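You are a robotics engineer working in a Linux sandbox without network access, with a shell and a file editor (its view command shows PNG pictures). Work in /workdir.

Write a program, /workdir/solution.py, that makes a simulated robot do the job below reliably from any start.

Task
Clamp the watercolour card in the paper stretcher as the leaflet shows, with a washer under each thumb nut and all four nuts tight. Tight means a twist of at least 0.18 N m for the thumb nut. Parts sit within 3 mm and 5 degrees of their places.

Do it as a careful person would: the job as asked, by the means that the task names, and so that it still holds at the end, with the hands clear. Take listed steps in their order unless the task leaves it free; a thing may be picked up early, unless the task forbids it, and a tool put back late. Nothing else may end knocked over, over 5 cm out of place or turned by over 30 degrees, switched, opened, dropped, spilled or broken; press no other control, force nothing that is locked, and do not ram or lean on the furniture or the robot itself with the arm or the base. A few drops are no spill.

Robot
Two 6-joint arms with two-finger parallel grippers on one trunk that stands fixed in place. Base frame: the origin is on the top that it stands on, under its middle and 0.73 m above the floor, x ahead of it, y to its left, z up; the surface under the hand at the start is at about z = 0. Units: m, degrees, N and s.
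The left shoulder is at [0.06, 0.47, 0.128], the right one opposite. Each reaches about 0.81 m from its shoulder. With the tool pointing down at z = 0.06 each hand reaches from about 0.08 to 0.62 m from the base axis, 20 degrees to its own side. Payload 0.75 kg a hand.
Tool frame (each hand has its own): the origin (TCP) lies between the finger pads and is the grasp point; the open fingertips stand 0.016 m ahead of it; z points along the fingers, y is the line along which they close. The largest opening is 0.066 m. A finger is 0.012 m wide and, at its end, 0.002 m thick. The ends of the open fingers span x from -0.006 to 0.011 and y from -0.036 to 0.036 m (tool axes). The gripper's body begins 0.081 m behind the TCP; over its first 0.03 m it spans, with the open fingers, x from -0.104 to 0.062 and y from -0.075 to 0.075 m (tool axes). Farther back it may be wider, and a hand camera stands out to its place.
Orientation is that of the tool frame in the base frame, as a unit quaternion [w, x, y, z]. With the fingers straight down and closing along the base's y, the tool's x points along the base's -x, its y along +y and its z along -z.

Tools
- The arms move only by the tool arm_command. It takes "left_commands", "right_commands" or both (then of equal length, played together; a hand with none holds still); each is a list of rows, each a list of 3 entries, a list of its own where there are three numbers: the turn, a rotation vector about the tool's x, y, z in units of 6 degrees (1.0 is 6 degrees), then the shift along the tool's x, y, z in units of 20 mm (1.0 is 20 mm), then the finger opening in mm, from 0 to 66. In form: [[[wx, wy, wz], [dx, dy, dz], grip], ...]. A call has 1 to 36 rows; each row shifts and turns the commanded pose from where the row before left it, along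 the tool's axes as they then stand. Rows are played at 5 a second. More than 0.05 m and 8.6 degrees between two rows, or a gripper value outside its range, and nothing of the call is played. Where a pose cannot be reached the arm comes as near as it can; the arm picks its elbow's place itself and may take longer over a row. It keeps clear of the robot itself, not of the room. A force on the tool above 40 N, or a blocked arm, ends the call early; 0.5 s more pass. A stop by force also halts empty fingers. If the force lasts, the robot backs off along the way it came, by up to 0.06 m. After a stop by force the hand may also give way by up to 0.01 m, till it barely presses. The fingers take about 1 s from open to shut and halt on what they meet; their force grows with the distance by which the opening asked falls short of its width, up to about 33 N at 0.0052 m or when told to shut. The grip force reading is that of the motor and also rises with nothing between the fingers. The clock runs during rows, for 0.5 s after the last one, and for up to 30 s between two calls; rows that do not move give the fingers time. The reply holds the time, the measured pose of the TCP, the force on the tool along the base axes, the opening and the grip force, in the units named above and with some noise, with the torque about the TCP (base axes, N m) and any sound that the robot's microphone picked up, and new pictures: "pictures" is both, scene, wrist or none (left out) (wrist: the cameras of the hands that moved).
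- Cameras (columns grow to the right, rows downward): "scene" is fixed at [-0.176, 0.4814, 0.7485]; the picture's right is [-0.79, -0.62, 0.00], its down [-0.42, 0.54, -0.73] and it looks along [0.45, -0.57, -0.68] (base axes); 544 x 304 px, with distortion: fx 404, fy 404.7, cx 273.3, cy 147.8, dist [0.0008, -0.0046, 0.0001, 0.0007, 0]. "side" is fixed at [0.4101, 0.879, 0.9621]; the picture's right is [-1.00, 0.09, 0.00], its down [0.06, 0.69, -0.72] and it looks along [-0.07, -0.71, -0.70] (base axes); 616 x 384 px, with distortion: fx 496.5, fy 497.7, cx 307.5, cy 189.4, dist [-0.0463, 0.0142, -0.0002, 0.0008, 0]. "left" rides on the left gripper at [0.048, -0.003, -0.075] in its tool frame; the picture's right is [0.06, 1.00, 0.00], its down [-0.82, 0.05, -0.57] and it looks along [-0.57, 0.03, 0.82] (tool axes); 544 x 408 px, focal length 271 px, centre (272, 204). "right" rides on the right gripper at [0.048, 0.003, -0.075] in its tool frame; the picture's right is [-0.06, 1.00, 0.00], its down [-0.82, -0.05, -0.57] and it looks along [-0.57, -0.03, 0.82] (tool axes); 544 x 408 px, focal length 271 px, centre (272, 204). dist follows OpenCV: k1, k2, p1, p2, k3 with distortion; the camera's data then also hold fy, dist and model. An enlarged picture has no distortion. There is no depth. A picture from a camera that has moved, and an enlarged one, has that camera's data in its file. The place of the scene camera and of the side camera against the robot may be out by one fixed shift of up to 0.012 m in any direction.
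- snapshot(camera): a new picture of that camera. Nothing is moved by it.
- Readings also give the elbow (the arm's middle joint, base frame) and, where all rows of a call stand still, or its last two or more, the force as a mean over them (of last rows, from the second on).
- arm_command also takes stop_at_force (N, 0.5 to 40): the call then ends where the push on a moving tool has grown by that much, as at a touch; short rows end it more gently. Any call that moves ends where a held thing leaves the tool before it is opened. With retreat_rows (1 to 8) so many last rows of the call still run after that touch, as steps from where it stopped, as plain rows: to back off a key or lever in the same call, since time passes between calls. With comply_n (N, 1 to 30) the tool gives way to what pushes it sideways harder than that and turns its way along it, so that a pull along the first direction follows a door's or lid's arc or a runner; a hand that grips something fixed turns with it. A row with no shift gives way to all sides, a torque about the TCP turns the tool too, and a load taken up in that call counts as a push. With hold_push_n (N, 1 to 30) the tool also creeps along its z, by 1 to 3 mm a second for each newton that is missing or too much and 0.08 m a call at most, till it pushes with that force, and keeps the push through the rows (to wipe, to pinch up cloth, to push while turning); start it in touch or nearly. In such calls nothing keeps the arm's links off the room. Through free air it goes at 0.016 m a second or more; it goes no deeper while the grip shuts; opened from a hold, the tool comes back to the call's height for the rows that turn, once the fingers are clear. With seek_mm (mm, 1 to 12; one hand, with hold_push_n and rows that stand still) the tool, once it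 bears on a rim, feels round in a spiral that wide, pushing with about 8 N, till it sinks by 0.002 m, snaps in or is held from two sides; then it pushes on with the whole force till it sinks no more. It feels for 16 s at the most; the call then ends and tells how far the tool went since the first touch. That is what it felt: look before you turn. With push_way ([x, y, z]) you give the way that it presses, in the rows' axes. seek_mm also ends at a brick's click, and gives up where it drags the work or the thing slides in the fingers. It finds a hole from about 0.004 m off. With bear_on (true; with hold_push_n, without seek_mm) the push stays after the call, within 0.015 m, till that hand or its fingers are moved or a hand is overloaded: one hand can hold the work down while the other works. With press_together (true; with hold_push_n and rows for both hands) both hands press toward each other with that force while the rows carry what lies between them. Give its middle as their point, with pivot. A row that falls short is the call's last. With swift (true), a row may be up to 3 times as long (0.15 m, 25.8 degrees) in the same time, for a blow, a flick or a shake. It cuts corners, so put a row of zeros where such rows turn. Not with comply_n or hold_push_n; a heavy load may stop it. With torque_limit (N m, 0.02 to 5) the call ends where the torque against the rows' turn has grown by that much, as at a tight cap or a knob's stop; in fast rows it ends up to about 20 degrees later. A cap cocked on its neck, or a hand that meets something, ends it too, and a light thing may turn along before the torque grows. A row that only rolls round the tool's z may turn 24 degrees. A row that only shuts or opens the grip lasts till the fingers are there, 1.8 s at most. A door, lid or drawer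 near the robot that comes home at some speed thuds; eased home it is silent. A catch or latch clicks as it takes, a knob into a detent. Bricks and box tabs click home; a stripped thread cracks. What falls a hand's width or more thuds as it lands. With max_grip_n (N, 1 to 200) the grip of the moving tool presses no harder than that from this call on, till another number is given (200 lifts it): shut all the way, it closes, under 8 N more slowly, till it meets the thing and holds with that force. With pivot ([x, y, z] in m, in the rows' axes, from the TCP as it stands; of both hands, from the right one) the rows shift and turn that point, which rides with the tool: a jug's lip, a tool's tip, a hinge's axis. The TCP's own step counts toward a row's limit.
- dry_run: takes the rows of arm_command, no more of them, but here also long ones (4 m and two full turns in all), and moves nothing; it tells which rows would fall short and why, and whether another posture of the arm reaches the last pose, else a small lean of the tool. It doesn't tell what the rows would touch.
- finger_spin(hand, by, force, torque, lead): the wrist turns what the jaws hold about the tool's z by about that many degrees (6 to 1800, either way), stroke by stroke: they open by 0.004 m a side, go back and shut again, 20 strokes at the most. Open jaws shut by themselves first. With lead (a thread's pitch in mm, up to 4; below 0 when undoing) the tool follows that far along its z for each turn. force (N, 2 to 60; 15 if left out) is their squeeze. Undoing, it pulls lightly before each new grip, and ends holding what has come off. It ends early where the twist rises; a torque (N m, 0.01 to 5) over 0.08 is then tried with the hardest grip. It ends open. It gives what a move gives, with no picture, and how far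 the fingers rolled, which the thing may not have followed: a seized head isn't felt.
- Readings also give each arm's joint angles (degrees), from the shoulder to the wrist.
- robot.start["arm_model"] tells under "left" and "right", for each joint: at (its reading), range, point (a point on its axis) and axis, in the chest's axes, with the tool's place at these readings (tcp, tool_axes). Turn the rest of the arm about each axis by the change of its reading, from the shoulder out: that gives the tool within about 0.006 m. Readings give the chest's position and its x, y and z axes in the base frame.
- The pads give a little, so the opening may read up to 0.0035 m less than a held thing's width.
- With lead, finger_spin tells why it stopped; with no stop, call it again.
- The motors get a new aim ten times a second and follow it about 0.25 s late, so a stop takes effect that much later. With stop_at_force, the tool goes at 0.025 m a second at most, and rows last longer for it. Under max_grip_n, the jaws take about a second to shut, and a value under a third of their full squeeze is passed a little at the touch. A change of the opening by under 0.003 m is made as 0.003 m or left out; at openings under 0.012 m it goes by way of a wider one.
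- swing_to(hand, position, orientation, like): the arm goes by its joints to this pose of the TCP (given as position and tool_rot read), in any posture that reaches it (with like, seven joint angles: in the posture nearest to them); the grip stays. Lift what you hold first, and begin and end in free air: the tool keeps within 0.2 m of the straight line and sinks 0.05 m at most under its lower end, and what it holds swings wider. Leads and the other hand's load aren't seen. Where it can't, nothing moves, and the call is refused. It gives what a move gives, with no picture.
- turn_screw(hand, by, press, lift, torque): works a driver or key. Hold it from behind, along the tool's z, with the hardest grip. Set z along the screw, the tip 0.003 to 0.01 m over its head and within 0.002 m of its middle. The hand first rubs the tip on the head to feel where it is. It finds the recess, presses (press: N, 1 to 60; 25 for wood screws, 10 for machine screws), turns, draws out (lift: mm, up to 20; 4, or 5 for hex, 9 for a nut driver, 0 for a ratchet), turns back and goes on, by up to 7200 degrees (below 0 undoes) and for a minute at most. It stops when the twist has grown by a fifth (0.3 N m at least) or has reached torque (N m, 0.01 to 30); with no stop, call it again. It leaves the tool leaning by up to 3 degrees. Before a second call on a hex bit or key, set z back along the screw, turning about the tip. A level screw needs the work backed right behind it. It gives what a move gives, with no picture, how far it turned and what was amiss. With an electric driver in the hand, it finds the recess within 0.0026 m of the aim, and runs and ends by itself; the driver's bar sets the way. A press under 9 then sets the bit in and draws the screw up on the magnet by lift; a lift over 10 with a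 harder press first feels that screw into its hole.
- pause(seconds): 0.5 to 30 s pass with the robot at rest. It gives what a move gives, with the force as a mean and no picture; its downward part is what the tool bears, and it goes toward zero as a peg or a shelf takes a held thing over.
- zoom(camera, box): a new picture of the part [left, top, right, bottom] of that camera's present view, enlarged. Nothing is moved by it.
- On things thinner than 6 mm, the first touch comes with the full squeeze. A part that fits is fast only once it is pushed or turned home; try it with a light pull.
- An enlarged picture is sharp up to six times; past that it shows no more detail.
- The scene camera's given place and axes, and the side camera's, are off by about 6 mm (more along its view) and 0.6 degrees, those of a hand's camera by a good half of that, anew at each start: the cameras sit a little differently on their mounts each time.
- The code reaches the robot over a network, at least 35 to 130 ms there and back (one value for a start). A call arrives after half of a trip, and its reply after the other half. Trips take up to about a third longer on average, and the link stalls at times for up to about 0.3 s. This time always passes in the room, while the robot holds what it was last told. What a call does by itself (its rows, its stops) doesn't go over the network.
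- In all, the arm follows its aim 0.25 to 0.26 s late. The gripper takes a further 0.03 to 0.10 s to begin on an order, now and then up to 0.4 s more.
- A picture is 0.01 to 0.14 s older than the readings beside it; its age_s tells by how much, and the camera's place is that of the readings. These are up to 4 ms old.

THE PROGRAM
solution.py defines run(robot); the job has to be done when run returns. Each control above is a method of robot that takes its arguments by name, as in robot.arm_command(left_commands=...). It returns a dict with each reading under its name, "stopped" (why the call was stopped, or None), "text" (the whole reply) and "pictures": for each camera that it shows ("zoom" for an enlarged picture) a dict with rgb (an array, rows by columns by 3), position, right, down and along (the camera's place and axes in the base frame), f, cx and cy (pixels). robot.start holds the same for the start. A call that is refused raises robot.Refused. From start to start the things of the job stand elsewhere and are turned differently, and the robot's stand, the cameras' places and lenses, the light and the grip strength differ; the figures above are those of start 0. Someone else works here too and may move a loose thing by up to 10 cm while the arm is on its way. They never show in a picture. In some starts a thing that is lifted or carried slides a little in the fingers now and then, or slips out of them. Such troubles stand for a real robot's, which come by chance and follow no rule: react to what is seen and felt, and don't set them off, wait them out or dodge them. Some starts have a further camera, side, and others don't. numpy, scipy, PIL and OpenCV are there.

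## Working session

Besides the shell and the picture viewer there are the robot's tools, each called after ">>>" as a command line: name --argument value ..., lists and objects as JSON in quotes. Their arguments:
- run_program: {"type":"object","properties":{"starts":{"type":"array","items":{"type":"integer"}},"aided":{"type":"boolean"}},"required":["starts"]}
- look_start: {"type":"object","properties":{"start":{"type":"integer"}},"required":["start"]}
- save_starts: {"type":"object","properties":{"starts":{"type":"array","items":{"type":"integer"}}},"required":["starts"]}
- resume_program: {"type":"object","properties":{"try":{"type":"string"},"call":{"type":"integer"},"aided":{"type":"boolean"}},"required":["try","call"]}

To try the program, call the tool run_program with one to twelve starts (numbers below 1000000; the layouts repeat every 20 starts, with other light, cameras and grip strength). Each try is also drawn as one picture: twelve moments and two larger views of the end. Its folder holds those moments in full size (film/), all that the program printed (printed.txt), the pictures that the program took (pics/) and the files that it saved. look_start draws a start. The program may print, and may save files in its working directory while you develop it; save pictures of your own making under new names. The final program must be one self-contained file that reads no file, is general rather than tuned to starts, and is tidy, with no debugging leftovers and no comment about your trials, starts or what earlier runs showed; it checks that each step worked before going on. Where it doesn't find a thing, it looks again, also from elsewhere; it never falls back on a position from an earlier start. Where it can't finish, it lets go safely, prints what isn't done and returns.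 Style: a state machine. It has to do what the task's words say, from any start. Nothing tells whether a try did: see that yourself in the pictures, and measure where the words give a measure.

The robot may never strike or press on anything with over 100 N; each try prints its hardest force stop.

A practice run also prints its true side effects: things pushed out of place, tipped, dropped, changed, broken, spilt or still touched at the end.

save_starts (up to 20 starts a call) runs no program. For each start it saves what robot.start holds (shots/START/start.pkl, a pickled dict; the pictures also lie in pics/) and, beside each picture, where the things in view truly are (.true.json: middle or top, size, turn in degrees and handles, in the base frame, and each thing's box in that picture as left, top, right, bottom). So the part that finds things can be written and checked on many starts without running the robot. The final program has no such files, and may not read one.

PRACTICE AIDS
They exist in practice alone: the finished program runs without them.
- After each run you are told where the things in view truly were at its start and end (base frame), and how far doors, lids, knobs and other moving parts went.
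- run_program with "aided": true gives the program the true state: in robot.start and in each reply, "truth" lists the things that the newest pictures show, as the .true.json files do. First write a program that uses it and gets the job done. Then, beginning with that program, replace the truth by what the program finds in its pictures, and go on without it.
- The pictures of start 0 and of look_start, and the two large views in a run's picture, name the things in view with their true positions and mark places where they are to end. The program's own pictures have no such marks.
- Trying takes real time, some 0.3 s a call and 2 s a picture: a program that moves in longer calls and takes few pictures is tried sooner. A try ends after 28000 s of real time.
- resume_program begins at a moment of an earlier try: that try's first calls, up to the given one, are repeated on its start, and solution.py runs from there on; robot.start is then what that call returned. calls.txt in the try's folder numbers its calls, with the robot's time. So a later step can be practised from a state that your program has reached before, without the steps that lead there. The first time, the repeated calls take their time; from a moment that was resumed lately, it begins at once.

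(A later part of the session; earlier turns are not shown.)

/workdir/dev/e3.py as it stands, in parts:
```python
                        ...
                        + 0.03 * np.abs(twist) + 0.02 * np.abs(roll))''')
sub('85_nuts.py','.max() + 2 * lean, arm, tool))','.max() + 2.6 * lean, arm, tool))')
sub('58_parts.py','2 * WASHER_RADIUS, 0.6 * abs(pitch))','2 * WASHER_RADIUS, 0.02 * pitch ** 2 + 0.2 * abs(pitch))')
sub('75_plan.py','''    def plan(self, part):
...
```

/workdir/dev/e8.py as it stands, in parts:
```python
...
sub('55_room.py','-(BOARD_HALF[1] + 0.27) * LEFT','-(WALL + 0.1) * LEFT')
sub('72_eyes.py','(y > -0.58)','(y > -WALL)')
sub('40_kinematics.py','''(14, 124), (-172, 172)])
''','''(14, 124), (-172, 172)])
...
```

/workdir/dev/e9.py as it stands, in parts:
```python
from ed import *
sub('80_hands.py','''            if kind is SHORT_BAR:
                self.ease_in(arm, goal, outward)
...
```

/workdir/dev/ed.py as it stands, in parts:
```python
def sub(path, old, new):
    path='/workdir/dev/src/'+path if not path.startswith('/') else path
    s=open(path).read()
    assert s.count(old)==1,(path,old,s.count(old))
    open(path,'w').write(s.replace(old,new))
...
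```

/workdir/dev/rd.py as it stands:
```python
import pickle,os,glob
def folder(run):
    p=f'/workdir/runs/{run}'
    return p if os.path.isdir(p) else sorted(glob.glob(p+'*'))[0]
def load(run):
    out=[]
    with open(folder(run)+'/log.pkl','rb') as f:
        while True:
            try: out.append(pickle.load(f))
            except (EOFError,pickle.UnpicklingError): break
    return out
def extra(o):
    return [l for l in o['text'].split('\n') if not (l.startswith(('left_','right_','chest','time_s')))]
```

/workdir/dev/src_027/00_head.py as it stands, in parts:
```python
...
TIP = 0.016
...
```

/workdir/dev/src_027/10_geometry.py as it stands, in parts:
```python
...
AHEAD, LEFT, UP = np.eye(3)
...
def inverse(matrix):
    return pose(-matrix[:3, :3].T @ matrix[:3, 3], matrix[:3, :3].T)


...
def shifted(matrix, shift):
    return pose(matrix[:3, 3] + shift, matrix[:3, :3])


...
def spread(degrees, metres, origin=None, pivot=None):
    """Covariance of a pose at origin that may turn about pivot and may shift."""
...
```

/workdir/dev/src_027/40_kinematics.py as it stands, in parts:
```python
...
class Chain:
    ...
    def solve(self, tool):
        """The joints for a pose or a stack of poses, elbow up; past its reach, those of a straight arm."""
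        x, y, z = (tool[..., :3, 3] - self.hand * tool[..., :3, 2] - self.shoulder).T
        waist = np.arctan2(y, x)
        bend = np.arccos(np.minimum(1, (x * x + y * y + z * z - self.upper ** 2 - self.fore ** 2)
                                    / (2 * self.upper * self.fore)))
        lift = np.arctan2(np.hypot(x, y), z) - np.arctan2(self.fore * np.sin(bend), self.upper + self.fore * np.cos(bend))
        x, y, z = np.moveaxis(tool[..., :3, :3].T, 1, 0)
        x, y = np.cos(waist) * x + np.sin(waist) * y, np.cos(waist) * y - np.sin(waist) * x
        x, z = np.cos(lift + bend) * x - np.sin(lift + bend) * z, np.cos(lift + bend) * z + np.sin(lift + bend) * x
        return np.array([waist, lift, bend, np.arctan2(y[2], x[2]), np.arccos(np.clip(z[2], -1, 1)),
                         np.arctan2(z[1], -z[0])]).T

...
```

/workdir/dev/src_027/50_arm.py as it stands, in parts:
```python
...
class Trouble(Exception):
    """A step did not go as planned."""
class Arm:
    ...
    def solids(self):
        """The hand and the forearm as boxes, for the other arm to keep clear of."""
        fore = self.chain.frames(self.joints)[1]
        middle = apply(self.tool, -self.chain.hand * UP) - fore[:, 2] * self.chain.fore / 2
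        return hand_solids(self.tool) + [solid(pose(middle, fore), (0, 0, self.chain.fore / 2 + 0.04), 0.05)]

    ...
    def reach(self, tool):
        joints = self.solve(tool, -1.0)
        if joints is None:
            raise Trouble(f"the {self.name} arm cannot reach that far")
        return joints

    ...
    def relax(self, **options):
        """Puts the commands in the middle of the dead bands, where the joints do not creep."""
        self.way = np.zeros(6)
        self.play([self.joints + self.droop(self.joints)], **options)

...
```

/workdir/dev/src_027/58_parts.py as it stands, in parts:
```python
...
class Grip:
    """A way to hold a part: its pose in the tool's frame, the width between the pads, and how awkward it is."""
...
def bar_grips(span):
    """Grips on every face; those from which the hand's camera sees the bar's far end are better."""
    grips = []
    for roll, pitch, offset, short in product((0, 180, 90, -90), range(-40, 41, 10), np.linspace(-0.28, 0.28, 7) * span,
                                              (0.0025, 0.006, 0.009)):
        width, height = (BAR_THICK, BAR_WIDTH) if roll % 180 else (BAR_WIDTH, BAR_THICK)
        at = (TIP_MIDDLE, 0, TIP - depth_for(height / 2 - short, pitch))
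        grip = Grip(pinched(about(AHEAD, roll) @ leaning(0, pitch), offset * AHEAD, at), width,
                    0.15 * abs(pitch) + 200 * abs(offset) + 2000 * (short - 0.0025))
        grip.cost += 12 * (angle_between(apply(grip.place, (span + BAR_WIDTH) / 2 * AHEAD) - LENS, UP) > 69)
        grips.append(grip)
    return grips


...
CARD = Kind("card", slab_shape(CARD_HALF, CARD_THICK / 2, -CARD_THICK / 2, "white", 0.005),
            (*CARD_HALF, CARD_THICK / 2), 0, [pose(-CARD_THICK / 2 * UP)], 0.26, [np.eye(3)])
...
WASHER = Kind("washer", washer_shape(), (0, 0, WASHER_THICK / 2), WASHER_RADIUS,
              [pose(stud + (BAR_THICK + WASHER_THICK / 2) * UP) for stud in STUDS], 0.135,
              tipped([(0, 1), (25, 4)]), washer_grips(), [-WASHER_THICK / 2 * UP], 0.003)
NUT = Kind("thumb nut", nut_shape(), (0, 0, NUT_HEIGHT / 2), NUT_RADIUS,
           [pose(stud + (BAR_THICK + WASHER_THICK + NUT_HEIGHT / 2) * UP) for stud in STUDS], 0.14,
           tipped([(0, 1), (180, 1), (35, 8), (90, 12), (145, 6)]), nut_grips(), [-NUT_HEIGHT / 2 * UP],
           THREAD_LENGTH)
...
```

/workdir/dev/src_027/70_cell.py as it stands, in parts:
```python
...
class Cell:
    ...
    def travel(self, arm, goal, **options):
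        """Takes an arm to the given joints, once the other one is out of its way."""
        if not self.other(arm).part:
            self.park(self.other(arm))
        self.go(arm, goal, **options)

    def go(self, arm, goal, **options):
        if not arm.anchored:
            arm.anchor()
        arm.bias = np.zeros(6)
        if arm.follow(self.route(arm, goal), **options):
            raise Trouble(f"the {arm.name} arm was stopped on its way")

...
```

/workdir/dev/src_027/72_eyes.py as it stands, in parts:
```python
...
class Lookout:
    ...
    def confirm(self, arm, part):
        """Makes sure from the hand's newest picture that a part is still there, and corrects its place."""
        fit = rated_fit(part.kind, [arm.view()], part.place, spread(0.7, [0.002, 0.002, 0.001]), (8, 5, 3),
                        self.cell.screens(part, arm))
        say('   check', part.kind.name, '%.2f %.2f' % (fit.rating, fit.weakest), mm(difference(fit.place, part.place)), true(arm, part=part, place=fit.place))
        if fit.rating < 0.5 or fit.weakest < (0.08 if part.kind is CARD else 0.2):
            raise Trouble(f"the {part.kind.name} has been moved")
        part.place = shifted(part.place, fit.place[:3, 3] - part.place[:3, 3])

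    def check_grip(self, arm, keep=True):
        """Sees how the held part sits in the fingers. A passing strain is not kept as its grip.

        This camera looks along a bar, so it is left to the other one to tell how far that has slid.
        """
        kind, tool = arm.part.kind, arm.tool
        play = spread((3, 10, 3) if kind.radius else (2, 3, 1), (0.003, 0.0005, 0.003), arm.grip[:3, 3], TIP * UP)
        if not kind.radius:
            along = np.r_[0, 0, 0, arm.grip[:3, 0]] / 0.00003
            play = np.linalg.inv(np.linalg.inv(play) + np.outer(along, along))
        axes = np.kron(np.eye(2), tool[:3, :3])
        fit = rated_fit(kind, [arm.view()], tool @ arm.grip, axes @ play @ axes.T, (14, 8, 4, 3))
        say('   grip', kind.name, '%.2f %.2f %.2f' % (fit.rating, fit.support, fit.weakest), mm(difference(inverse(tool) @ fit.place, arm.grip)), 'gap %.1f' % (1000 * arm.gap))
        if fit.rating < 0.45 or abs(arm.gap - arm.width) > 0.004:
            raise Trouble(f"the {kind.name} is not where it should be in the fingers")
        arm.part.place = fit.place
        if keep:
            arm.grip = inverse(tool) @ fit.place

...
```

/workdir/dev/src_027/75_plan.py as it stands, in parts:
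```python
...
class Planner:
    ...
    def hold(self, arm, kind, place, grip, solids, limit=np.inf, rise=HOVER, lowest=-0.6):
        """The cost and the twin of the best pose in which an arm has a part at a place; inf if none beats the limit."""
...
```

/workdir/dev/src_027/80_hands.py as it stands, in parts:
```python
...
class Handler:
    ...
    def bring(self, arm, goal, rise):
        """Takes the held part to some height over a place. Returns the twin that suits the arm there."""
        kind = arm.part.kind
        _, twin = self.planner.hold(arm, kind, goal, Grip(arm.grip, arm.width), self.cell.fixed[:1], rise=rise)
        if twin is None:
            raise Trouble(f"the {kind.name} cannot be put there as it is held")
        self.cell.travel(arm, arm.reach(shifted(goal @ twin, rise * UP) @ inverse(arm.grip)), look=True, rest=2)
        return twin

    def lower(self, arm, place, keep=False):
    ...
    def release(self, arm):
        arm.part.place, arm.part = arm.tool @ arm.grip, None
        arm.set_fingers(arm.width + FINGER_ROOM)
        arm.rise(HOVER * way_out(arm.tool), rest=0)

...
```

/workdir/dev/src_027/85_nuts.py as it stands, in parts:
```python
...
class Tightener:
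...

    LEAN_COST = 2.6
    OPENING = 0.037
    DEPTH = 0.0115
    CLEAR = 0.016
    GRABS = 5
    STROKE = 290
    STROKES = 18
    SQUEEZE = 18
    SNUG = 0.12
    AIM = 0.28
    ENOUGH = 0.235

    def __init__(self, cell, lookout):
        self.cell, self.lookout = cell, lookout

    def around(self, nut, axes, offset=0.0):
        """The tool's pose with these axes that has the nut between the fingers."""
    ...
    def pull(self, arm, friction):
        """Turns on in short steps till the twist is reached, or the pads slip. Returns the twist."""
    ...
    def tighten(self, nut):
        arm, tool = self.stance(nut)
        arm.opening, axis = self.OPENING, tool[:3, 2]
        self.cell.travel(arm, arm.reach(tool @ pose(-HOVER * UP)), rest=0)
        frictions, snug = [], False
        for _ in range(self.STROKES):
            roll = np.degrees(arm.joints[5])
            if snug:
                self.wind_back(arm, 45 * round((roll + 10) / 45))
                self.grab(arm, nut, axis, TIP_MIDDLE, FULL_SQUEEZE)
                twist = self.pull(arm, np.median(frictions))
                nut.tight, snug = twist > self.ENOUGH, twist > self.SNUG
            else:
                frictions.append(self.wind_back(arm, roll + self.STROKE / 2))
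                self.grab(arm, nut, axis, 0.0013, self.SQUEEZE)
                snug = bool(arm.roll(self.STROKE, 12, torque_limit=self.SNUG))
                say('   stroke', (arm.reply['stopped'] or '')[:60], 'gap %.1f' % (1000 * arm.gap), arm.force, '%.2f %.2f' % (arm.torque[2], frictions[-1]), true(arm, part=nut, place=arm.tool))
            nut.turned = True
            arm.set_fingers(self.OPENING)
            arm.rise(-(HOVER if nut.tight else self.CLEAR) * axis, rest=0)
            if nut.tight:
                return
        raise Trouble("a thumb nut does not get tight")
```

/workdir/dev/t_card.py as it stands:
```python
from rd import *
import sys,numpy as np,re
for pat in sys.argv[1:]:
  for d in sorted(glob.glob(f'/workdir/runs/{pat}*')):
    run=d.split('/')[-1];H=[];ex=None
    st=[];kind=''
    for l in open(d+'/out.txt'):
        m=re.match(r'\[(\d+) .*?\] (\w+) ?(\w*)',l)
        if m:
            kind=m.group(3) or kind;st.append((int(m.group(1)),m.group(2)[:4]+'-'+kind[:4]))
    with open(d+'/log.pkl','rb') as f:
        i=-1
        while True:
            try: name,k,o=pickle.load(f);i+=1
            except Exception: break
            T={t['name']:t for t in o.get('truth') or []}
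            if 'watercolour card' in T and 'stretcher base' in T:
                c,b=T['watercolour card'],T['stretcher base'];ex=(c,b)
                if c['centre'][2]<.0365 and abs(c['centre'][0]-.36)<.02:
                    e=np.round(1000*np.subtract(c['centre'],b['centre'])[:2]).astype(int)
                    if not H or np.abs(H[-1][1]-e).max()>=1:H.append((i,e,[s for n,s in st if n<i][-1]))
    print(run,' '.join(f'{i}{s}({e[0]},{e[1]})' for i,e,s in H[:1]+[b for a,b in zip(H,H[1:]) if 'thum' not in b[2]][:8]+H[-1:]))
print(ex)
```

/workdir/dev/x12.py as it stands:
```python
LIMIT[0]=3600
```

```bash
cd /workdir/dev && cat > e10.py <<'E'
from ed import *
sub('40_kinematics.py','''        bend = np.arccos(np.minimum(1, (x * x + y * y + z * z - self.upper ** 2 - self.fore ** 2)
                                    / (2 * self.upper * self.fore)))''','''        bend = np.arccos(np.clip((x * x + y * y + z * z - self.upper ** 2 - self.fore ** 2)
                                 / (2 * self.upper * self.fore), -1, 1))''')
sub('58_parts.py','''    """Grips on every face; those from which the hand's camera sees the bar's far end are better."""
    grips = []
    for roll, pitch, offset, short in product((0, 180, 90, -90), range(-40, 41, 10), np.linspace(-0.28, 0.28, 7) * span,
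                                              (0.0025, 0.006, 0.009)):''','''    """Grips on every face. In the better ones the fingertips stay well off the card, and the camera sees the bar's end."""
    grips = []
    for roll, pitch, offset, (short, cost) in product((0, 180, 90, -90), range(-40, 41, 10), np.linspace(-0.28, 0.28, 7) * span,
                                                      ((0.0055, 0), (0.009, 9), (0.003, 14))):''')
sub('58_parts.py','''0.15 * abs(pitch) + 200 * abs(offset) + 2000 * (short - 0.0025))''','''cost + 0.15 * abs(pitch) + 200 * abs(offset))''')
sub('72_eyes.py','''        """Makes sure from the hand's newest picture that a part is still there, and corrects its place."""''',
'''        """Makes sure from the hand's newest picture that a part is still there, and corrects its place.

        An edge of the card may not show against pale things, so the others have to do at a second go.
        """''')
sub('72_eyes.py','''        if fit.rating < 0.5 or fit.weakest < (0.08 if part.kind is CARD else 0.2):''',
'''        pinned = fit.weakest > 0.1 or (part.kind is CARD and part.setbacks)
        if fit.rating < (0.33 if part.kind.radius else 0.5) or not pinned:''')
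sub('72_eyes.py','''        play = spread((3, 10, 3) if kind.radius else (2, 3, 1), (0.003, 0.0005, 0.003), arm.grip[:3, 3], TIP * UP)''',
'''        degrees = {NUT: (3, 10, 3), WASHER: (1, 1, 3)}.get(kind, (2, 3, 1))
        play = spread(degrees, (0.003, 0.0005, 0.003), arm.grip[:3, 3], TIP * UP)''')
sub('80_hands.py','''        _, twin = self.planner.hold(arm, kind, goal, Grip(arm.grip, arm.width), self.cell.fixed[:1], rise=rise)
        if twin is None:
            raise Trouble(f"the {kind.name} cannot be put there as it is held")
        self.cell.travel(arm, arm.reach(shifted(goal @ twin, rise * UP) @ inverse(arm.grip)), look=True, rest=2)
        return twin
''','''        for spare, solids in ((0.002, self.cell.solids()), (0.006, self.cell.solids()), (0.006, self.cell.fixed[:1])):
            _, twin = self.planner.hold(arm, kind, shifted(goal, spare * UP), Grip(arm.grip, arm.width), solids, rise=rise - spare)
            if twin is not None:
                self.cell.travel(arm, arm.reach(shifted(goal @ twin, rise * UP) @ inverse(arm.grip)), look=True, rest=2)
                return twin
        raise Trouble(f"the {kind.name} cannot be put there as it is held")
''')
sub('80_hands.py','''        arm.part.place, arm.part = arm.tool @ arm.grip, None
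        arm.set_fingers''','''        arm.part.place, arm.part = arm.tool @ arm.grip, None
        arm.relax(rest=0)
        arm.set_fingers''')
E
python3 e10.py && cd .. && python3 dev/build.py --lib
sed -n 636,650p runs/027_start43/out.txt | cut -c1-200; grep -n "pull" runs/027_start42/out.txt | cut -c1-260
```

```text
      shut [-0.39 -0.61 -2.64] gap 23.3
   pull [ 0.    0.17  0.19  0.23  0.25  0.24  0.17  0.19  0.14  0.1   0.1   0.06 -0.02 -0.02 -0.11  0.07  0.3 ] friction 0.05 [ 2.47 -2.49  0.3 ] gap 23.5     TRUE err [2.9 0.1 9.1]  tilt 180/0 [0.277
[748 t=1746 r=1331 c=140] VERIFY 
   base 0.77 0.70 596 [ 0.   -0.    0.24 -0.95 -2.49 -0.02]
   seated? 0.86 0.86 2 [ 0.39 -0.18 -0.    0.42  0.65 -0.24]     TRUE err [-0.7 -0.3  0.4]  tilt 0/0 [0.277, -0.172, 0.064] #750
[750 t=1751 r=1333 c=140] CHOOSE 
[750 t=1751 r=1333 c=140] INSPECT thumb nut [359. 306.  30.]
   inspect thumb nut [358.67 306.19  30.3 ] tilt 0 0.00 [0. 0.]
TROUBLE a thumb nut is not where it was seen
[753 t=1762 r=1339 c=143] RECOVER 
[754 t=1766 r=1340 c=143] CHOOSE 
[754 t=1766 r=1340 c=143] SURVEY 
   candidate thumb nut 0.82 0.84 [212.65 -46.51  19.3 ]
   candidate thumb nut 0.33 0.00 [445.12  36.36  28.75]
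[762 t=1794 r=1354 c=148] CHOOSE 
519:   pull [0.   0.2  0.22 0.3  0.26 0.43] friction 0.07 [-0.7  -0.09 -0.11] gap 23.6     TRUE err [-1.1 -2.9 11.7]  tilt 180/0 [0.277, 0.057, 0.064] #558
608:   pull [0.   0.17 0.2  0.26 0.32 0.33] friction 0.08 [-0.4  -0.89  0.27] gap 23.2     TRUE err [ 1. -1. 13.]  tilt 177/0 [0.44, 0.057, 0.064] #688
769:   pull [0.   0.1  0.19 0.26 0.24 0.3  0.35] friction 0.06 [ 1.41 -0.68  0.02] gap 23.2     TRUE err [ 2.4  2.8 12.2]  tilt 180/0 [0.276, -0.172, 0.064] #879
853:   pull [0.   0.15 0.23 0.29 0.27 0.32] friction 0.06 [ 1.   -1.12 -0.23] gap 23.2     TRUE err [ 5.1 -0.7 12. ]  tilt 180/0 [0.439, -0.173, 0.064] #997
```

```bash
cd /workdir/dev && cat > e11.py <<'E'
from ed import *
sub('85_nuts.py','''        frictions, snug = [], False''','''        frictions, pulls, snug = [], [], False''')
sub('85_nuts.py','''                twist = self.pull(arm, np.median(frictions))
                nut.tight, snug = twist > self.ENOUGH, twist > self.SNUG''','''                pulls.append(self.pull(arm, np.median(frictions)))
                nut.tight = max(pulls) > (self.AIM if len(pulls) < self.PULLS else self.ENOUGH)
                snug = pulls[-1] > self.SNUG''')
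sub('85_nuts.py','''    SQUEEZE = 18
''','''    PULLS = 3
    SQUEEZE = 18
''')
E
python3 e11.py && cd .. && python3 dev/build.py dev/xjob.py dev/x12.py
```

```text
(no output)
```

>>> run_program --starts '[71,57,61,64,69,75,76,65]' --aided true

```text
start 71: the program ran to its end; ended at 2382 s after 1009 calls; force stops 0; side effects: none; picture: runs/028_start71/film.png
truly, at the start (base frame, m): watercolour card middle [0.42, 0.172, 0.041], turned -90.0 degrees; long clamp bar middle [0.18, -0.152, 0.01], turned 93.0 degrees; short clamp bar middle [0.36, -0.413, 0.02], turned 0.0 degrees; long clamp bar middle [0.36, -0.353, 0.02], turned 0.0 degrees; short clamp bar middle [0.384, -0.543, 0.014], turned 170.0 degrees; washer middle [0.3, 0.257, 0.022], turned -90.0 degrees; washer middle [0.3, 0.2, 0.022], turned -90.0 degrees; washer middle [0.3, 0.143, 0.022], turned -90.0 degrees; washer middle [0.3, 0.086, 0.022], turned -90.0 degrees; thumb nut middle [0.185, 0.259, 0.012], turned -86.0 degrees; thumb nut middle [0.189, 0.177, 0.01], turned 71.0 degrees; thumb nut middle [0.504, -0.03, 0.02], turned -74.0 degrees; thumb nut middle [0.232, 0.056, 0.02], turned 135.0 degrees; brush handle middle [0.33, 0.367, 0.053], turned -90.0 degrees; stretcher base middle [0.36, -0.108, 0.041], turned -90.0 degrees; stretcher parts board middle [0.36, -0.108, 0.02], turned -90.0 degrees
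truly, at the end (base frame, m): watercolour card middle [0.357, -0.111, 0.035], turned -90.0 degrees; long clamp bar middle [0.275, -0.112, 0.044], turned -90.0 degrees; short clamp bar middle [0.357, -0.224, 0.044], turned 0.0 degrees; long clamp bar middle [0.44, -0.11, 0.044], turned 90.0 degrees; short clamp bar middle [0.358, 0.003, 0.044], turned 0.0 degrees; washer middle [0.276, -0.224, 0.054], turned -112.0 degrees; washer middle [0.439, -0.224, 0.054], turned -166.0 degrees; washer middle [0.439, 0.003, 0.054], turned -83.0 degrees; washer middle [0.275, 0.002, 0.054], turned -98.0 degrees; thumb nut middle [0.439, 0.002, 0.064], turned 24.0 degrees; thumb nut middle [0.275, -0.224, 0.064], turned 133.0 degrees; thumb nut middle [0.439, -0.224, 0.064], turned -122.0 degrees; thumb nut middle [0.275, 0.002, 0.064], turned 117.0 degrees; brush handle middle [0.33, 0.367, 0.053], turned -90.0 degrees; water pot middle [0.33, 0.447, 0.036], turned -90.0 degrees; brush head middle [0.25, 0.367, 0.041], turned -90.0 degrees
The card is clamped, and all four thumb nuts are tight.

start 57: the program ran to its end; ended at 2096 s after 1006 calls; force stops 0; side effects: none; picture: runs/028_start57/film.png
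truly, at the start (base frame, m): watercolour card middle [0.42, 0.222, 0.041], turned -90.0 degrees; long clamp bar middle [0.36, -0.243, 0.02], turned 0.0 degrees; short clamp bar middle [0.287, -0.371, 0.02], turned 7.0 degrees; long clamp bar middle [0.36, -0.303, 0.02], turned 0.0 degrees; short clamp bar middle [0.412, -0.479, 0.017], turned -16.0 degrees; washer middle [0.3, 0.307, 0.022], turned -90.0 degrees; washer middle [0.3, 0.25, 0.022], turned -90.0 degrees; washer middle [0.3, 0.193, 0.022], turned -90.0 degrees; washer middle [0.3, 0.136, 0.022], turned -90.0 degrees; thumb nut middle [0.214, 0.054, 0.02], turned -145.0 degrees; thumb nut middle [0.181, 0.191, 0.008], turned 106.0 degrees; thumb nut middle [0.21, -0.142, 0.02], turned -163.0 degrees; thumb nut middle [0.217, 0.111, 0.02], turned -99.0 degrees; stretcher base middle [0.36, -0.058, 0.041], turned -90.0 degrees; stretcher parts board middle [0.36, -0.058, 0.02], turned -90.0 degrees; brush handle middle [0.33, 0.417, 0.053], turned -90.0 degrees
truly, at the end (base frame, m): watercolour card middle [0.357, -0.06, 0.035], turned -91.0 degrees; long clamp bar middle [0.275, -0.06, 0.044], turned 90.0 degrees; short clamp bar middle [0.357, -0.173, 0.044], turned 0.0 degrees; long clamp bar middle [0.44, -0.06, 0.044], turned 90.0 degrees; short clamp bar middle [0.357, 0.054, 0.044], turned 0.0 degrees; washer middle [0.44, -0.172, 0.054], turned 163.0 degrees; washer middle [0.275, -0.172, 0.054], turned -147.0 degrees; washer middle [0.439, 0.054, 0.054], turned -91.0 degrees; washer middle [0.275, 0.055, 0.054], turned -86.0 degrees; thumb nut middle [0.276, 0.054, 0.064], turned -168.0 degrees; thumb nut middle [0.44, 0.054, 0.064], turned -171.0 degrees; thumb nut middle [0.275,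 -0.172, 0.064], turned 155.0 degrees; thumb nut middle [0.439, -0.172, 0.064], turned -167.0 degrees; brush handle middle [0.33, 0.417, 0.053], turned -90.0 degrees; brush head middle [0.25, 0.417, 0.041], turned -90.0 degrees; water pot middle [0.33, 0.497, 0.036], turned -90.0 degrees
The card is clamped, and all four thumb nuts are tight.

start 61: the program ran to its end; ended at 2051 s after 948 calls; force stops 0; side effects: none; picture: runs/028_start61/film.png
truly, at the start (base frame, m): watercolour card middle [0.42, 0.172, 0.041], turned -90.0 degrees; long clamp bar middle [0.36, -0.293, 0.02], turned 0.0 degrees; short clamp bar middle [0.314, -0.395, 0.02], turned -170.0 degrees; long clamp bar middle [0.422, -0.532, 0.014], turned 179.0 degrees; short clamp bar middle [0.36, -0.473, 0.02], turned 0.0 degrees; washer middle [0.3, 0.257, 0.022], turned -90.0 degrees; washer middle [0.3, 0.2, 0.022], turned -90.0 degrees; washer middle [0.3, 0.143, 0.022], turned -90.0 degrees; washer middle [0.3, 0.086, 0.022], turned -90.0 degrees; thumb nut middle [0.154, 0.093, 0.008], turned 13.0 degrees; thumb nut middle [0.184, 0.128, 0.012], turned -91.0 degrees; thumb nut middle [0.156, 0.247, 0.008], turned 20.0 degrees; thumb nut middle [0.186, -0.199, 0.012], turned -80.0 degrees; stretcher base middle [0.36, -0.108, 0.041], turned -90.0 degrees; stretcher parts board middle [0.36, -0.108, 0.02], turned -90.0 degrees; brush handle middle [0.33, 0.367, 0.053], turned -90.0 degrees
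truly, at the end (base frame, m): watercolour card middle [0.359, -0.106, 0.035], turned -88.0 degrees; long clamp bar middle [0.275, -0.109, 0.044], turned 91.0 degrees; short clamp bar middle [0.362, -0.22, 0.044], turned -179.0 degrees; long clamp bar middle [0.441, -0.106, 0.044], turned -89.0 degrees; short clamp bar middle [0.355, 0.005, 0.044], turned 1.0 degrees; washer middle [0.443, -0.218, 0.054], turned -176.0 degrees; washer middle [0.278, -0.223, 0.054], turned -122.0 degrees; washer middle [0.437, 0.007, 0.054], turned -69.0 degrees; washer middle [0.273, 0.004, 0.054], turned -101.0 degrees; thumb nut middle [0.274, 0.004, 0.064], turned 58.0 degrees; thumb nut middle [0.279, -0.222, 0.064], turned -164.0 degrees; thumb nut middle [0.438, 0.007, 0.064], turned 118.0 degrees; thumb nut middle [0.443, -0.219, 0.064], turned -151.0 degrees; brush handle middle [0.33, 0.367, 0.053], turned -90.0 degrees; water pot middle [0.33, 0.447, 0.036], turned -90.0 degrees; brush head middle [0.25, 0.367, 0.041], turned -90.0 degrees
The card is clamped, and all four thumb nuts are tight.

start 64: the program ran to its end; ended at 1956 s after 957 calls; force stops 0; side effects: none; picture: runs/028_start64/film.png
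truly, at the start (base frame, m): watercolour card middle [0.42, 0.122, 0.041], turned -90.0 degrees; long clamp bar middle [0.341, -0.351, 0.02], turned -170.0 degrees; short clamp bar middle [0.443, -0.464, 0.02], turned 170.0 degrees; long clamp bar middle [0.207, -0.158, 0.02], turned -97.0 degrees; short clamp bar middle [0.283, -0.559, 0.02], turned 93.0 degrees; washer middle [0.3, 0.207, 0.022], turned -90.0 degrees; washer middle [0.3, 0.15, 0.022], turned -90.0 degrees; washer middle [0.3, 0.093, 0.022], turned -90.0 degrees; washer middle [0.3, 0.036, 0.022], turned -90.0 degrees; thumb nut middle [0.169, 0.166, 0.008], turned -8.0 degrees; thumb nut middle [0.145, 0.122, 0.008], turned -102.0 degrees; thumb nut middle [0.508, -0.12, 0.02], turned -125.0 degrees; thumb nut middle [0.503, -0.047, 0.02], turned -82.0 degrees; stretcher base middle [0.36, -0.158, 0.041], turned -90.0 degrees; brush handle middle [0.33, 0.317, 0.053], turned -90.0 degrees; brush head middle [0.25, 0.317, 0.041], turned -90.0 degrees
truly, at the end (base frame, m): watercolour card middle [0.358, -0.16, 0.035], turned -90.0 degrees; long clamp bar middle [0.44, -0.16, 0.044], turned -90.0 degrees; short clamp bar middle [0.357, -0.274, 0.044], turned 180.0 degrees; long clamp bar middle [0.275, -0.16, 0.044], turned -90.0 degrees; short clamp bar middle [0.358, -0.047, 0.044], turned 180.0 degrees; washer middle [0.44, -0.274, 0.054], turned -172.0 degrees; washer middle [0.275, -0.272, 0.054], turned -158.0 degrees; washer middle [0.439, -0.048, 0.054], turned -115.0 degrees; washer middle [0.275, -0.048, 0.054], turned -100.0 degrees; thumb nut middle [0.44, -0.047, 0.064], turned 92.0 degrees; thumb nut middle [0.439, -0.273, 0.064], turned -159.0 degrees; thumb nut middle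 [0.275, -0.273, 0.064], turned -135.0 degrees; thumb nut middle [0.276, -0.047, 0.064], turned -96.0 degrees; water pot middle [0.33, 0.397, 0.036], turned -90.0 degrees; brush handle middle [0.33, 0.317, 0.053], turned -90.0 degrees; water pot lid middle [0.25, 0.397, 0.018], turned -90.0 degrees
The card is clamped, and all four thumb nuts are tight.

start 69: the program ran to its end; ended at 1980 s after 859 calls; force stops 0; side effects: none; picture: runs/028_start69/film.png
truly, at the start (base frame, m): watercolour card middle [0.42, 0.172, 0.041], turned -90.0 degrees; long clamp bar middle [0.36, -0.293, 0.02], turned 0.0 degrees; short clamp bar middle [0.467, -0.401, 0.02], turned -176.0 degrees; long clamp bar middle [0.36, -0.353, 0.02], turned 0.0 degrees; short clamp bar middle [0.322, -0.541, 0.017], turned 74.0 degrees; washer middle [0.3, 0.257, 0.022], turned -90.0 degrees; washer middle [0.3, 0.2, 0.022], turned -90.0 degrees; washer middle [0.3, 0.143, 0.022], turned -90.0 degrees; washer middle [0.3, 0.086, 0.022], turned -90.0 degrees; thumb nut middle [0.246, 0.163, 0.02], turned 5.0 degrees; thumb nut middle [0.171, 0.272, 0.008], turned 121.0 degrees; thumb nut middle [0.184, 0.025, 0.012], turned 85.0 degrees; thumb nut middle [0.186, -0.053, 0.012], turned -91.0 degrees; stretcher base middle [0.36, -0.108, 0.041], turned -90.0 degrees; stretcher parts board middle [0.36, -0.108, 0.02], turned -90.0 degrees; brush handle middle [0.33, 0.367, 0.053], turned -90.0 degrees
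truly, at the end (base frame, m): watercolour card middle [0.358, -0.109, 0.035], turned -90.0 degrees; long clamp bar middle [0.275, -0.108, 0.044], turned 90.0 degrees; short clamp bar middle [0.358, -0.222, 0.044], turned 179.0 degrees; long clamp bar middle [0.44, -0.109, 0.044], turned 90.0 degrees; short clamp bar middle [0.359, 0.004, 0.044], turned 180.0 degrees; washer middle [0.275, -0.222, 0.054], turned -171.0 degrees; washer middle [0.439, -0.223, 0.054], turned -173.0 degrees; washer middle [0.44, 0.004, 0.054], turned -69.0 degrees; washer middle [0.275, 0.004, 0.054], turned -68.0 degrees; thumb nut middle [0.44, 0.004, 0.064], turned 1.0 degrees; thumb nut middle [0.275, -0.222, 0.064], turned -29.0 degrees; thumb nut middle [0.276, 0.004, 0.064], turned -71.0 degrees; thumb nut middle [0.439, -0.222, 0.064], turned 158.0 degrees; brush handle middle [0.33, 0.367, 0.053], turned -90.0 degrees; water pot middle [0.33, 0.447, 0.036], turned -90.0 degrees; brush head middle [0.25, 0.367, 0.041], turned -90.0 degrees
The card is clamped, and all four thumb nuts are tight.

start 75: the program ran to its end; ended at 2433 s after 1041 calls; force stops 0; side effects: none; picture: runs/028_start75/film.png
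truly, at the start (base frame, m): watercolour card middle [0.42, 0.222, 0.041], turned -90.0 degrees; long clamp bar middle [0.409, -0.489, 0.015], turned -171.0 degrees; short clamp bar middle [0.339, -0.38, 0.02], turned -180.0 degrees; long clamp bar middle [0.296, -0.301, 0.02], turned -2.0 degrees; short clamp bar middle [0.36, -0.423, 0.02], turned 0.0 degrees; washer middle [0.3, 0.307, 0.022], turned -90.0 degrees; washer middle [0.3, 0.25, 0.022], turned -90.0 degrees; washer middle [0.3, 0.193, 0.022], turned -90.0 degrees; washer middle [0.3, 0.136, 0.022], turned -90.0 degrees; thumb nut middle [0.493, 0.1, 0.02], turned -65.0 degrees; thumb nut middle [0.159, 0.241, 0.008], turned 177.0 degrees; thumb nut middle [0.184, 0.06, 0.008], turned 80.0 degrees; thumb nut middle [0.162, 0.175, 0.008], turned -144.0 degrees; stretcher base middle [0.36, -0.058, 0.041], turned -90.0 degrees; stretcher parts board middle [0.36, -0.058, 0.02], turned -90.0 degrees; brush handle middle [0.33, 0.417, 0.053], turned -90.0 degrees
truly, at the end (base frame, m): watercolour card middle [0.357, -0.059, 0.035], turned -92.0 degrees; long clamp bar middle [0.441, -0.06, 0.044], turned -91.0 degrees; short clamp bar middle [0.355, -0.172, 0.044], turned 179.0 degrees; long clamp bar middle [0.275, -0.057, 0.044], turned 89.0 degrees; short clamp bar middle [0.361, 0.055, 0.044], turned 179.0 degrees; washer middle [0.274, -0.17, 0.054], turned -33.0 degrees; washer middle [0.438, -0.172, 0.054], turned -40.0 degrees; washer middle [0.442, 0.053, 0.054], turned -92.0 degrees; washer middle [0.279, 0.056, 0.054], turned -86.0 degrees; thumb nut middle [0.442, 0.053, 0.064], turned -61.0 degrees; thumb nut middle [0.438, -0.173, 0.064], turned -152.0 degrees; thumb nut middle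 [0.278, 0.056, 0.064], turned -34.0 degrees; thumb nut middle [0.274, -0.17, 0.064], turned -32.0 degrees; brush handle middle [0.33, 0.417, 0.053], turned -90.0 degrees; brush head middle [0.25, 0.417, 0.041], turned -90.0 degrees; water pot middle [0.33, 0.497, 0.036], turned -90.0 degrees
The card is clamped, and all four thumb nuts are tight.

start 76: the program ran to its end; ended at 2203 s after 1067 calls; force stops 0; side effects: none; picture: runs/028_start76/film.png
truly, at the start (base frame, m): watercolour card middle [0.42, 0.222, 0.041], turned -90.0 degrees; long clamp bar middle [0.36, -0.243, 0.02], turned 0.0 degrees; short clamp bar middle [0.36, -0.363, 0.02], turned 0.0 degrees; long clamp bar middle [0.36, -0.303, 0.02], turned 0.0 degrees; short clamp bar middle [0.331, -0.5, 0.008], turned 173.0 degrees; washer middle [0.3, 0.307, 0.022], turned -90.0 degrees; washer middle [0.3, 0.25, 0.022], turned -90.0 degrees; washer middle [0.3, 0.193, 0.022], turned -90.0 degrees; washer middle [0.3, 0.136, 0.022], turned -90.0 degrees; thumb nut middle [0.242, 0.206, 0.02], turned 29.0 degrees; thumb nut middle [0.163, -0.054, 0.008], turned 54.0 degrees; thumb nut middle [0.187, -0.106, 0.01], turned -149.0 degrees; thumb nut middle [0.212, 0.092, 0.02], turned -77.0 degrees; stretcher base middle [0.36, -0.058, 0.041], turned -90.0 degrees; stretcher parts board middle [0.36, -0.058, 0.02], turned -90.0 degrees; brush handle middle [0.33, 0.417, 0.053], turned -90.0 degrees
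truly, at the end (base frame, m): watercolour card middle [0.358, -0.056, 0.035], turned -90.0 degrees; long clamp bar middle [0.277, -0.056, 0.044], turned 90.0 degrees; short clamp bar middle [0.359, -0.169, 0.044], turned 0.0 degrees; long clamp bar middle [0.441, -0.057, 0.044], turned 90.0 degrees; short clamp bar middle [0.359, 0.057, 0.044], turned 0.0 degrees; washer middle [0.276, -0.169, 0.054], turned -98.0 degrees; washer middle [0.44, 0.057, 0.054], turned -128.0 degrees; washer middle [0.277, 0.057, 0.054], turned -83.0 degrees; thumb nut middle [0.44, 0.057, 0.064], turned 18.0 degrees; thumb nut middle [0.276, -0.169, 0.064], turned -24.0 degrees; thumb nut middle [0.44, -0.169, 0.064], turned -149.0 degrees; thumb nut middle [0.276, 0.057, 0.064], turned -127.0 degrees; brush handle middle [0.33, 0.417, 0.053], turned -90.0 degrees; brush head middle [0.25, 0.417, 0.041], turned -90.0 degrees; water pot middle [0.33, 0.497, 0.036], turned -90.0 degrees; water pot lid middle [0.25, 0.497, 0.018], turned -90.0 degrees
The card is clamped, and all four thumb nuts are tight.

start 65: the program ran to its end; ended at 2035 s after 934 calls; force stops 0; side effects: none; picture: runs/028_start65/film.png
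truly, at the start (base frame, m): watercolour card middle [0.42, 0.172, 0.041], turned -90.0 degrees; long clamp bar middle [0.36, -0.293, 0.02], turned 0.0 degrees; short clamp bar middle [0.36, -0.413, 0.02], turned 0.0 degrees; long clamp bar middle [0.36, -0.353, 0.02], turned 0.0 degrees; short clamp bar middle [0.388, -0.521, 0.02], turned 42.0 degrees; washer middle [0.3, 0.257, 0.022], turned -90.0 degrees; washer middle [0.3, 0.2, 0.022], turned -90.0 degrees; washer middle [0.3, 0.143, 0.022], turned -90.0 degrees; washer middle [0.3, 0.086, 0.022], turned -90.0 degrees; thumb nut middle [0.209, 0.133, 0.02], turned -47.0 degrees; thumb nut middle [0.155, 0.041, 0.008], turned 69.0 degrees; thumb nut middle [0.179, -0.033, 0.008], turned 162.0 degrees; thumb nut middle [0.229, -0.006, 0.02], turned 48.0 degrees; stretcher base middle [0.36, -0.108, 0.041], turned -90.0 degrees; stretcher parts board middle [0.36, -0.108, 0.02], turned -90.0 degrees; brush handle middle [0.33, 0.367, 0.053], turned -90.0 degrees
truly, at the end (base frame, m): watercolour card middle [0.359, -0.105, 0.036], turned -88.0 degrees; long clamp bar middle [0.277, -0.108, 0.044], turned 92.0 degrees; short clamp bar middle [0.363, -0.218, 0.044], turned 2.0 degrees; long clamp bar middle [0.441, -0.101, 0.045], turned 92.0 degrees; short clamp bar middle [0.355, 0.009, 0.045], turned -178.0 degrees; washer middle [0.282, -0.221, 0.054], turned -138.0 degrees; washer middle [0.446, -0.214, 0.054], turned -151.0 degrees; washer middle [0.437, 0.012, 0.055], turned -90.0 degrees; washer middle [0.272, 0.005, 0.055], turned -84.0 degrees; thumb nut middle [0.437, 0.012, 0.065], turned 27.0 degrees; thumb nut middle [0.273, 0.005, 0.065], turned 32.0 degrees; thumb nut middle [0.446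, -0.214, 0.064], turned 163.0 degrees; thumb nut middle [0.282, -0.22, 0.064], turned 40.0 degrees; brush handle middle [0.33, 0.367, 0.053], turned -90.0 degrees; water pot middle [0.33, 0.447, 0.036], turned -90.0 degrees; brush head middle [0.25, 0.367, 0.041], turned -90.0 degrees
The card is clamped, and all four thumb nuts are tight.
```

```bash
cd /workdir; for s in 71 57 61 64 69 75 76 65; do echo == $s; grep -n "TROUBLE" runs/028_start$s/out.txt | cut -c1-150; grep "pull" runs/028_start$s/out.txt | sed 's/TRUE.*#/#/' | cut -c1-200; done; cd dev; python3 t_card.py 028 | cut -c1-220 | head -8
```

```text
== 71
641:TROUBLE the thumb nut has been moved
646:TROUBLE a thumb nut is not where it was seen
683:TROUBLE the thumb nut cannot be put there as it is held
773:TROUBLE the thumb nut cannot be put there as it is held
   pull [0.   0.18 0.23 0.32 0.32] friction 0.07 [ 0.52 -0.8  -0.07] gap 23.4     #555
   pull [0.   0.14 0.15 0.23 0.3  0.29] friction 0.07 [ 0.51 -0.3   0.02] gap 23.4     #661
   pull [0.   0.14 0.15 0.19 0.26 0.27 0.29 0.39] friction 0.06 [ 1.19 -1.08  0.01] gap 23.4     #829
   pull [0.   0.17 0.21 0.29 0.29] friction 0.06 [ 0.5  -0.4  -0.09] gap 23.4     #1004
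== 57
575:TROUBLE the thumb nut does not go onto its stud
   pull [0.   0.21 0.18 0.27 0.34 0.34] friction 0.05 [-1.41 -0.46  0.16] gap 23.2     #444
   pull [0.   0.22 0.24 0.33 0.36] friction 0.07 [ 0.82 -0.8   0.13] gap 23.2     #665
   pull [0.   0.15 0.18 0.28 0.32 0.36] friction 0.06 [-0.7  -0.19 -0.23] gap 23.2     #868
   pull [0.   0.22 0.26 0.31 0.34] friction 0.06 [ 0.71 -0.89  0.04] gap 23.2     #1001
== 61
   pull [0.   0.14 0.18 0.17 0.21 0.24 0.29 0.34] friction 0.07 [ 0.71 -0.89  0.3 ] gap 23.2     #562
   pull [0.   0.13 0.33 0.34] friction 0.07 [ 0.1  -0.39  0.01] gap 23.2     #691
   pull [0.   0.23 0.24 0.33 0.34] friction 0.04 [ 0.61 -1.1  -0.1 ] gap 24.6     #801
   pull [0.   0.1  0.16 0.19 0.23 0.3  0.31] friction 0.06 [-0.73 -0.1  -0.66] gap 23.9     #942
== 64
   pull [0.   0.15 0.15 0.18 0.27 0.34 0.36] friction 0.06 [ 0.47 -0.25 -0.08] gap 23.2     #556
   pull [0.   0.22 0.23 0.28 0.33 0.34] friction 0.07 [ 0.54 -0.86 -0.21] gap 23.4     #679
   pull [0.   0.14 0.21 0.16 0.33 0.3 ] friction 0.08 [ 0.43 -0.56 -0.08] gap 23.2     #789
   pull [ 0.    0.17  0.19  0.25  0.28  0.23  0.18  0.2   0.18  0.04  0.1   0.02 -0.03 -0.03  0.27  0.41  0.37] friction 0.07 [-0.77 -1.6  -0.38] gap 24.0     #951
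== 69
   pull [0.   0.2  0.28 0.26 0.31 0.36] friction 0.07 [-1.4  -0.4   0.02] gap 23.3     #498
   pull [0.   0.12 0.18 0.24 0.35 0.34] friction 0.08 [ 0.97 -0.83 -0.05] gap 23.5     #634
   pull [0.   0.15 0.21 0.29 0.33] friction 0.07 [-0.5  -0.11 -0.29] gap 23.8     #740
   pull [0.   0.23 0.32 0.28 0.4 ] friction 0.06 [ 0.69 -0.32  0.08] gap 23.5     #853
== 75
556:TROUBLE the left arm was stopped on its way
664:TROUBLE the thumb nut cannot be put there as it is held
893:TROUBLE the left arm was stopped: stopped in row 5 (left hand): the held thing left the tool; the commanded pose is now the measured one
   pull [0.   0.15 0.2  0.22 0.27 0.3  0.34] friction 0.08 [-0.66 -0.85  0.09] gap 23.8     #522
   pull [0.   0.15 0.18 0.23 0.27 0.3  0.35] friction 0.08 [-0.17 -0.99  0.04] gap 23.4     #635
   pull [0.   0.17 0.2  0.23 0.28 0.39] friction 0.08 [ 0.68 -0.62  0.16] gap 23.4     #790
   pull [0.   0.2  0.26 0.32 0.3 ] friction 0.08 [ 0.99 -0.25 -0.05] gap 24.1     #1035
== 76
   pull [0.   0.17 0.17 0.23 0.25 0.36 0.53] friction 0.08 [ 0.78 -0.83  0.16] gap 23.4     #604
   pull [0.   0.11 0.17 0.21 0.24 0.29 0.36] friction 0.06 [-1.2  -0.4   0.23] gap 23.2     #729
   pull [0.   0.23 0.28 0.35 0.35] friction 0.06 [ 0.8  -0.7   0.09] gap 23.2     #904
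   pull [0.   0.1  0.18 0.19 0.27 0.26 0.33 0.44] friction 0.06 [-1.09 -1.69  0.17] gap 23.4     #1062
== 65
   pull [0.   0.11 0.2  0.22 0.32 0.34] friction 0.07 [ 1.   -0.2  -0.18] gap 23.5     #482
   pull [0.   0.15 0.17 0.27 0.3  0.36] friction 0.08 [0.48 0.02 0.12] gap 23.5     #581
   pull [ 0.    0.19  0.25  0.27  0.24  0.21  0.27  0.17  0.11  0.15  0.12  0.05  0.01 -0.04  0.14  0.28] friction 0.10 [-0.09 -3.51  0.27] gap 23.5     #703
   pull [0.   0.24 0.21 0.2  0.17 0.15 0.11 0.08 0.02 0.01 0.02 0.26 0.14] friction 0.10 [ 2.12 -3.13  0.13] gap 23.8     #723
   pull [ 0.    0.26  0.2   0.19  0.18  0.18  0.07  0.05 -0.02 -0.01  0.02  0.18  0.24  0.19  0.14  0.19  0.18  0.18] friction 0.10 [ 1.   -3.71  0.47] gap 25.0     #747
   pull [ 0.    0.16  0.16  0.21  0.19  0.18  0.18  0.15  0.13  0.12  0.06  0.06  0.02 -0.02  0.1   0.24  0.26  0.22  0.26  0.19  0.15] friction 0.07 [-2.56  2.22 -1.36] gap 26.2     #887
   pull [ 0.    0.13  0.1   0.09  0.02 -0.1   0.12  0.22  0.22  0.21  0.18  0.17  0.11] friction 0.07 [-3.39 -1.1  -0.76] gap 26.2     #906
   pull [ 0.    0.11  0.1   0.03  0.01 -0.05  0.19  0.26  0.27  0.23  0.22  0.21  0.17] friction 0.07 [-0.17  3.63 -0.99] gap 26.0     #926
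028_start57 54SEAT-card(1,2) 66NUDG-card(0,1) 67NUDG-card(1,1) 68NUDG-card(0,-1) 990TIGH-thum(0,-1)
028_start61 65SEAT-card(3,1) 73NUDG-card(4,2) 79NUDG-card(1,0) 85NUDG-card(2,1) 88NUDG-card(2,2) 90NUDG-card(1,1) 901TIGH-thum(1,2)
028_start64 54SEAT-card(0,0) 951TIGH-thum(0,0)
028_start65 69SEAT-card(-1,-3) 76NUDG-card(1,-2) 77NUDG-card(1,-1) 80NUDG-card(1,0) 81NUDG-card(0,-1) 922TIGH-thum(0,-1)
028_start69 66SEAT-card(1,2) 80NUDG-card(-1,-2) 87NUDG-card(0,-1) 88NUDG-card(1,0) 839TIGH-thum(0,0)
028_start71 58SEAT-card(0,2) 59SEAT-card(1,3) 71NUDG-card(1,2) 72NUDG-card(-1,-1) 78NUDG-card(0,1) 81NUDG-card(1,1) 83NUDG-card(0,0) 119SEAT-long(-1,0) 975TIGH-thum(0,0)
028_start75 66SEAT-card(0,2) 76NUDG-card(0,1) 78NUDG-card(-1,-1) 251SEAT-shor(-1,0) 981TIGH-thum(-1,0)
028_start76 58SEAT-card(-2,1) 65NUDG-card(-1,2) 69NUDG-card(0,2) 71NUDG-card(0,1) 76NUDG-card(0,2) 82NUDG-card(0,1) 87NUDG-card(0,2) 90NUDG-card(0,1) 93NUDG-card(-1,-2) 988TIGH-thum(0,0)
```

```bash
cd /workdir/dev && cat > t_base.py <<'E'
from off import *
for run in sys.argv[1:]:
  L=load(run);last=None;out=[]
  for i in range(len(L)):
    T=L[i][2].get('truth') if isinstance(L[i][2],dict) else None
    if not T: continue
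    s=' '.join('%s/%.0f/t%s'%(tuple(int(round(1000*c)) for c in t['centre']),t['yaw'],t['tilt']) for t in T if t['name'] in('stretcher base','stretcher parts board'))
    b=[t for t in T if t['name']=='stretcher base']
    if not b: continue
    s='%s/%.0f/t%s'%(tuple(int(round(1000*c)) for c in b[0]['centre']),b[0]['yaw'],b[0]['tilt'])
    if s!=last: out.append(f'{i}:{s}'.replace(' ',''))
    last=s
  print(run,' '.join(out[-45:]))
  B=[t for l in L for t in (l[2].get('truth') or []) if t['name']=='stretcher parts board'];print(B[0]['centre'],B[0]['yaw'],B[-1]['centre'],B[-1]['yaw'])
E
python3 t_base.py 028_start65
```

```text
028_start65 0:(360,-108,41)/-90/t0 406:(359,-109,41)/-90/t0 452:(359,-110,41)/-90/t0 460:(359,-110,41)/-89/t0 502:(358,-110,41)/-90/t0 654:(359,-109,41)/-90/t0 664:(358,-110,41)/-90/t0 796:(358,-108,41)/-89/t0 803:(358,-107,41)/-89/t0 830:(358,-107,41)/-88/t0 850:(359,-105,41)/-88/t0 859:(359,-104,41)/-87/t0 883:(359,-104,41)/-88/t0
[0.36, -0.108, 0.02] -90.0 [0.359, -0.108, 0.02] -90.0
```

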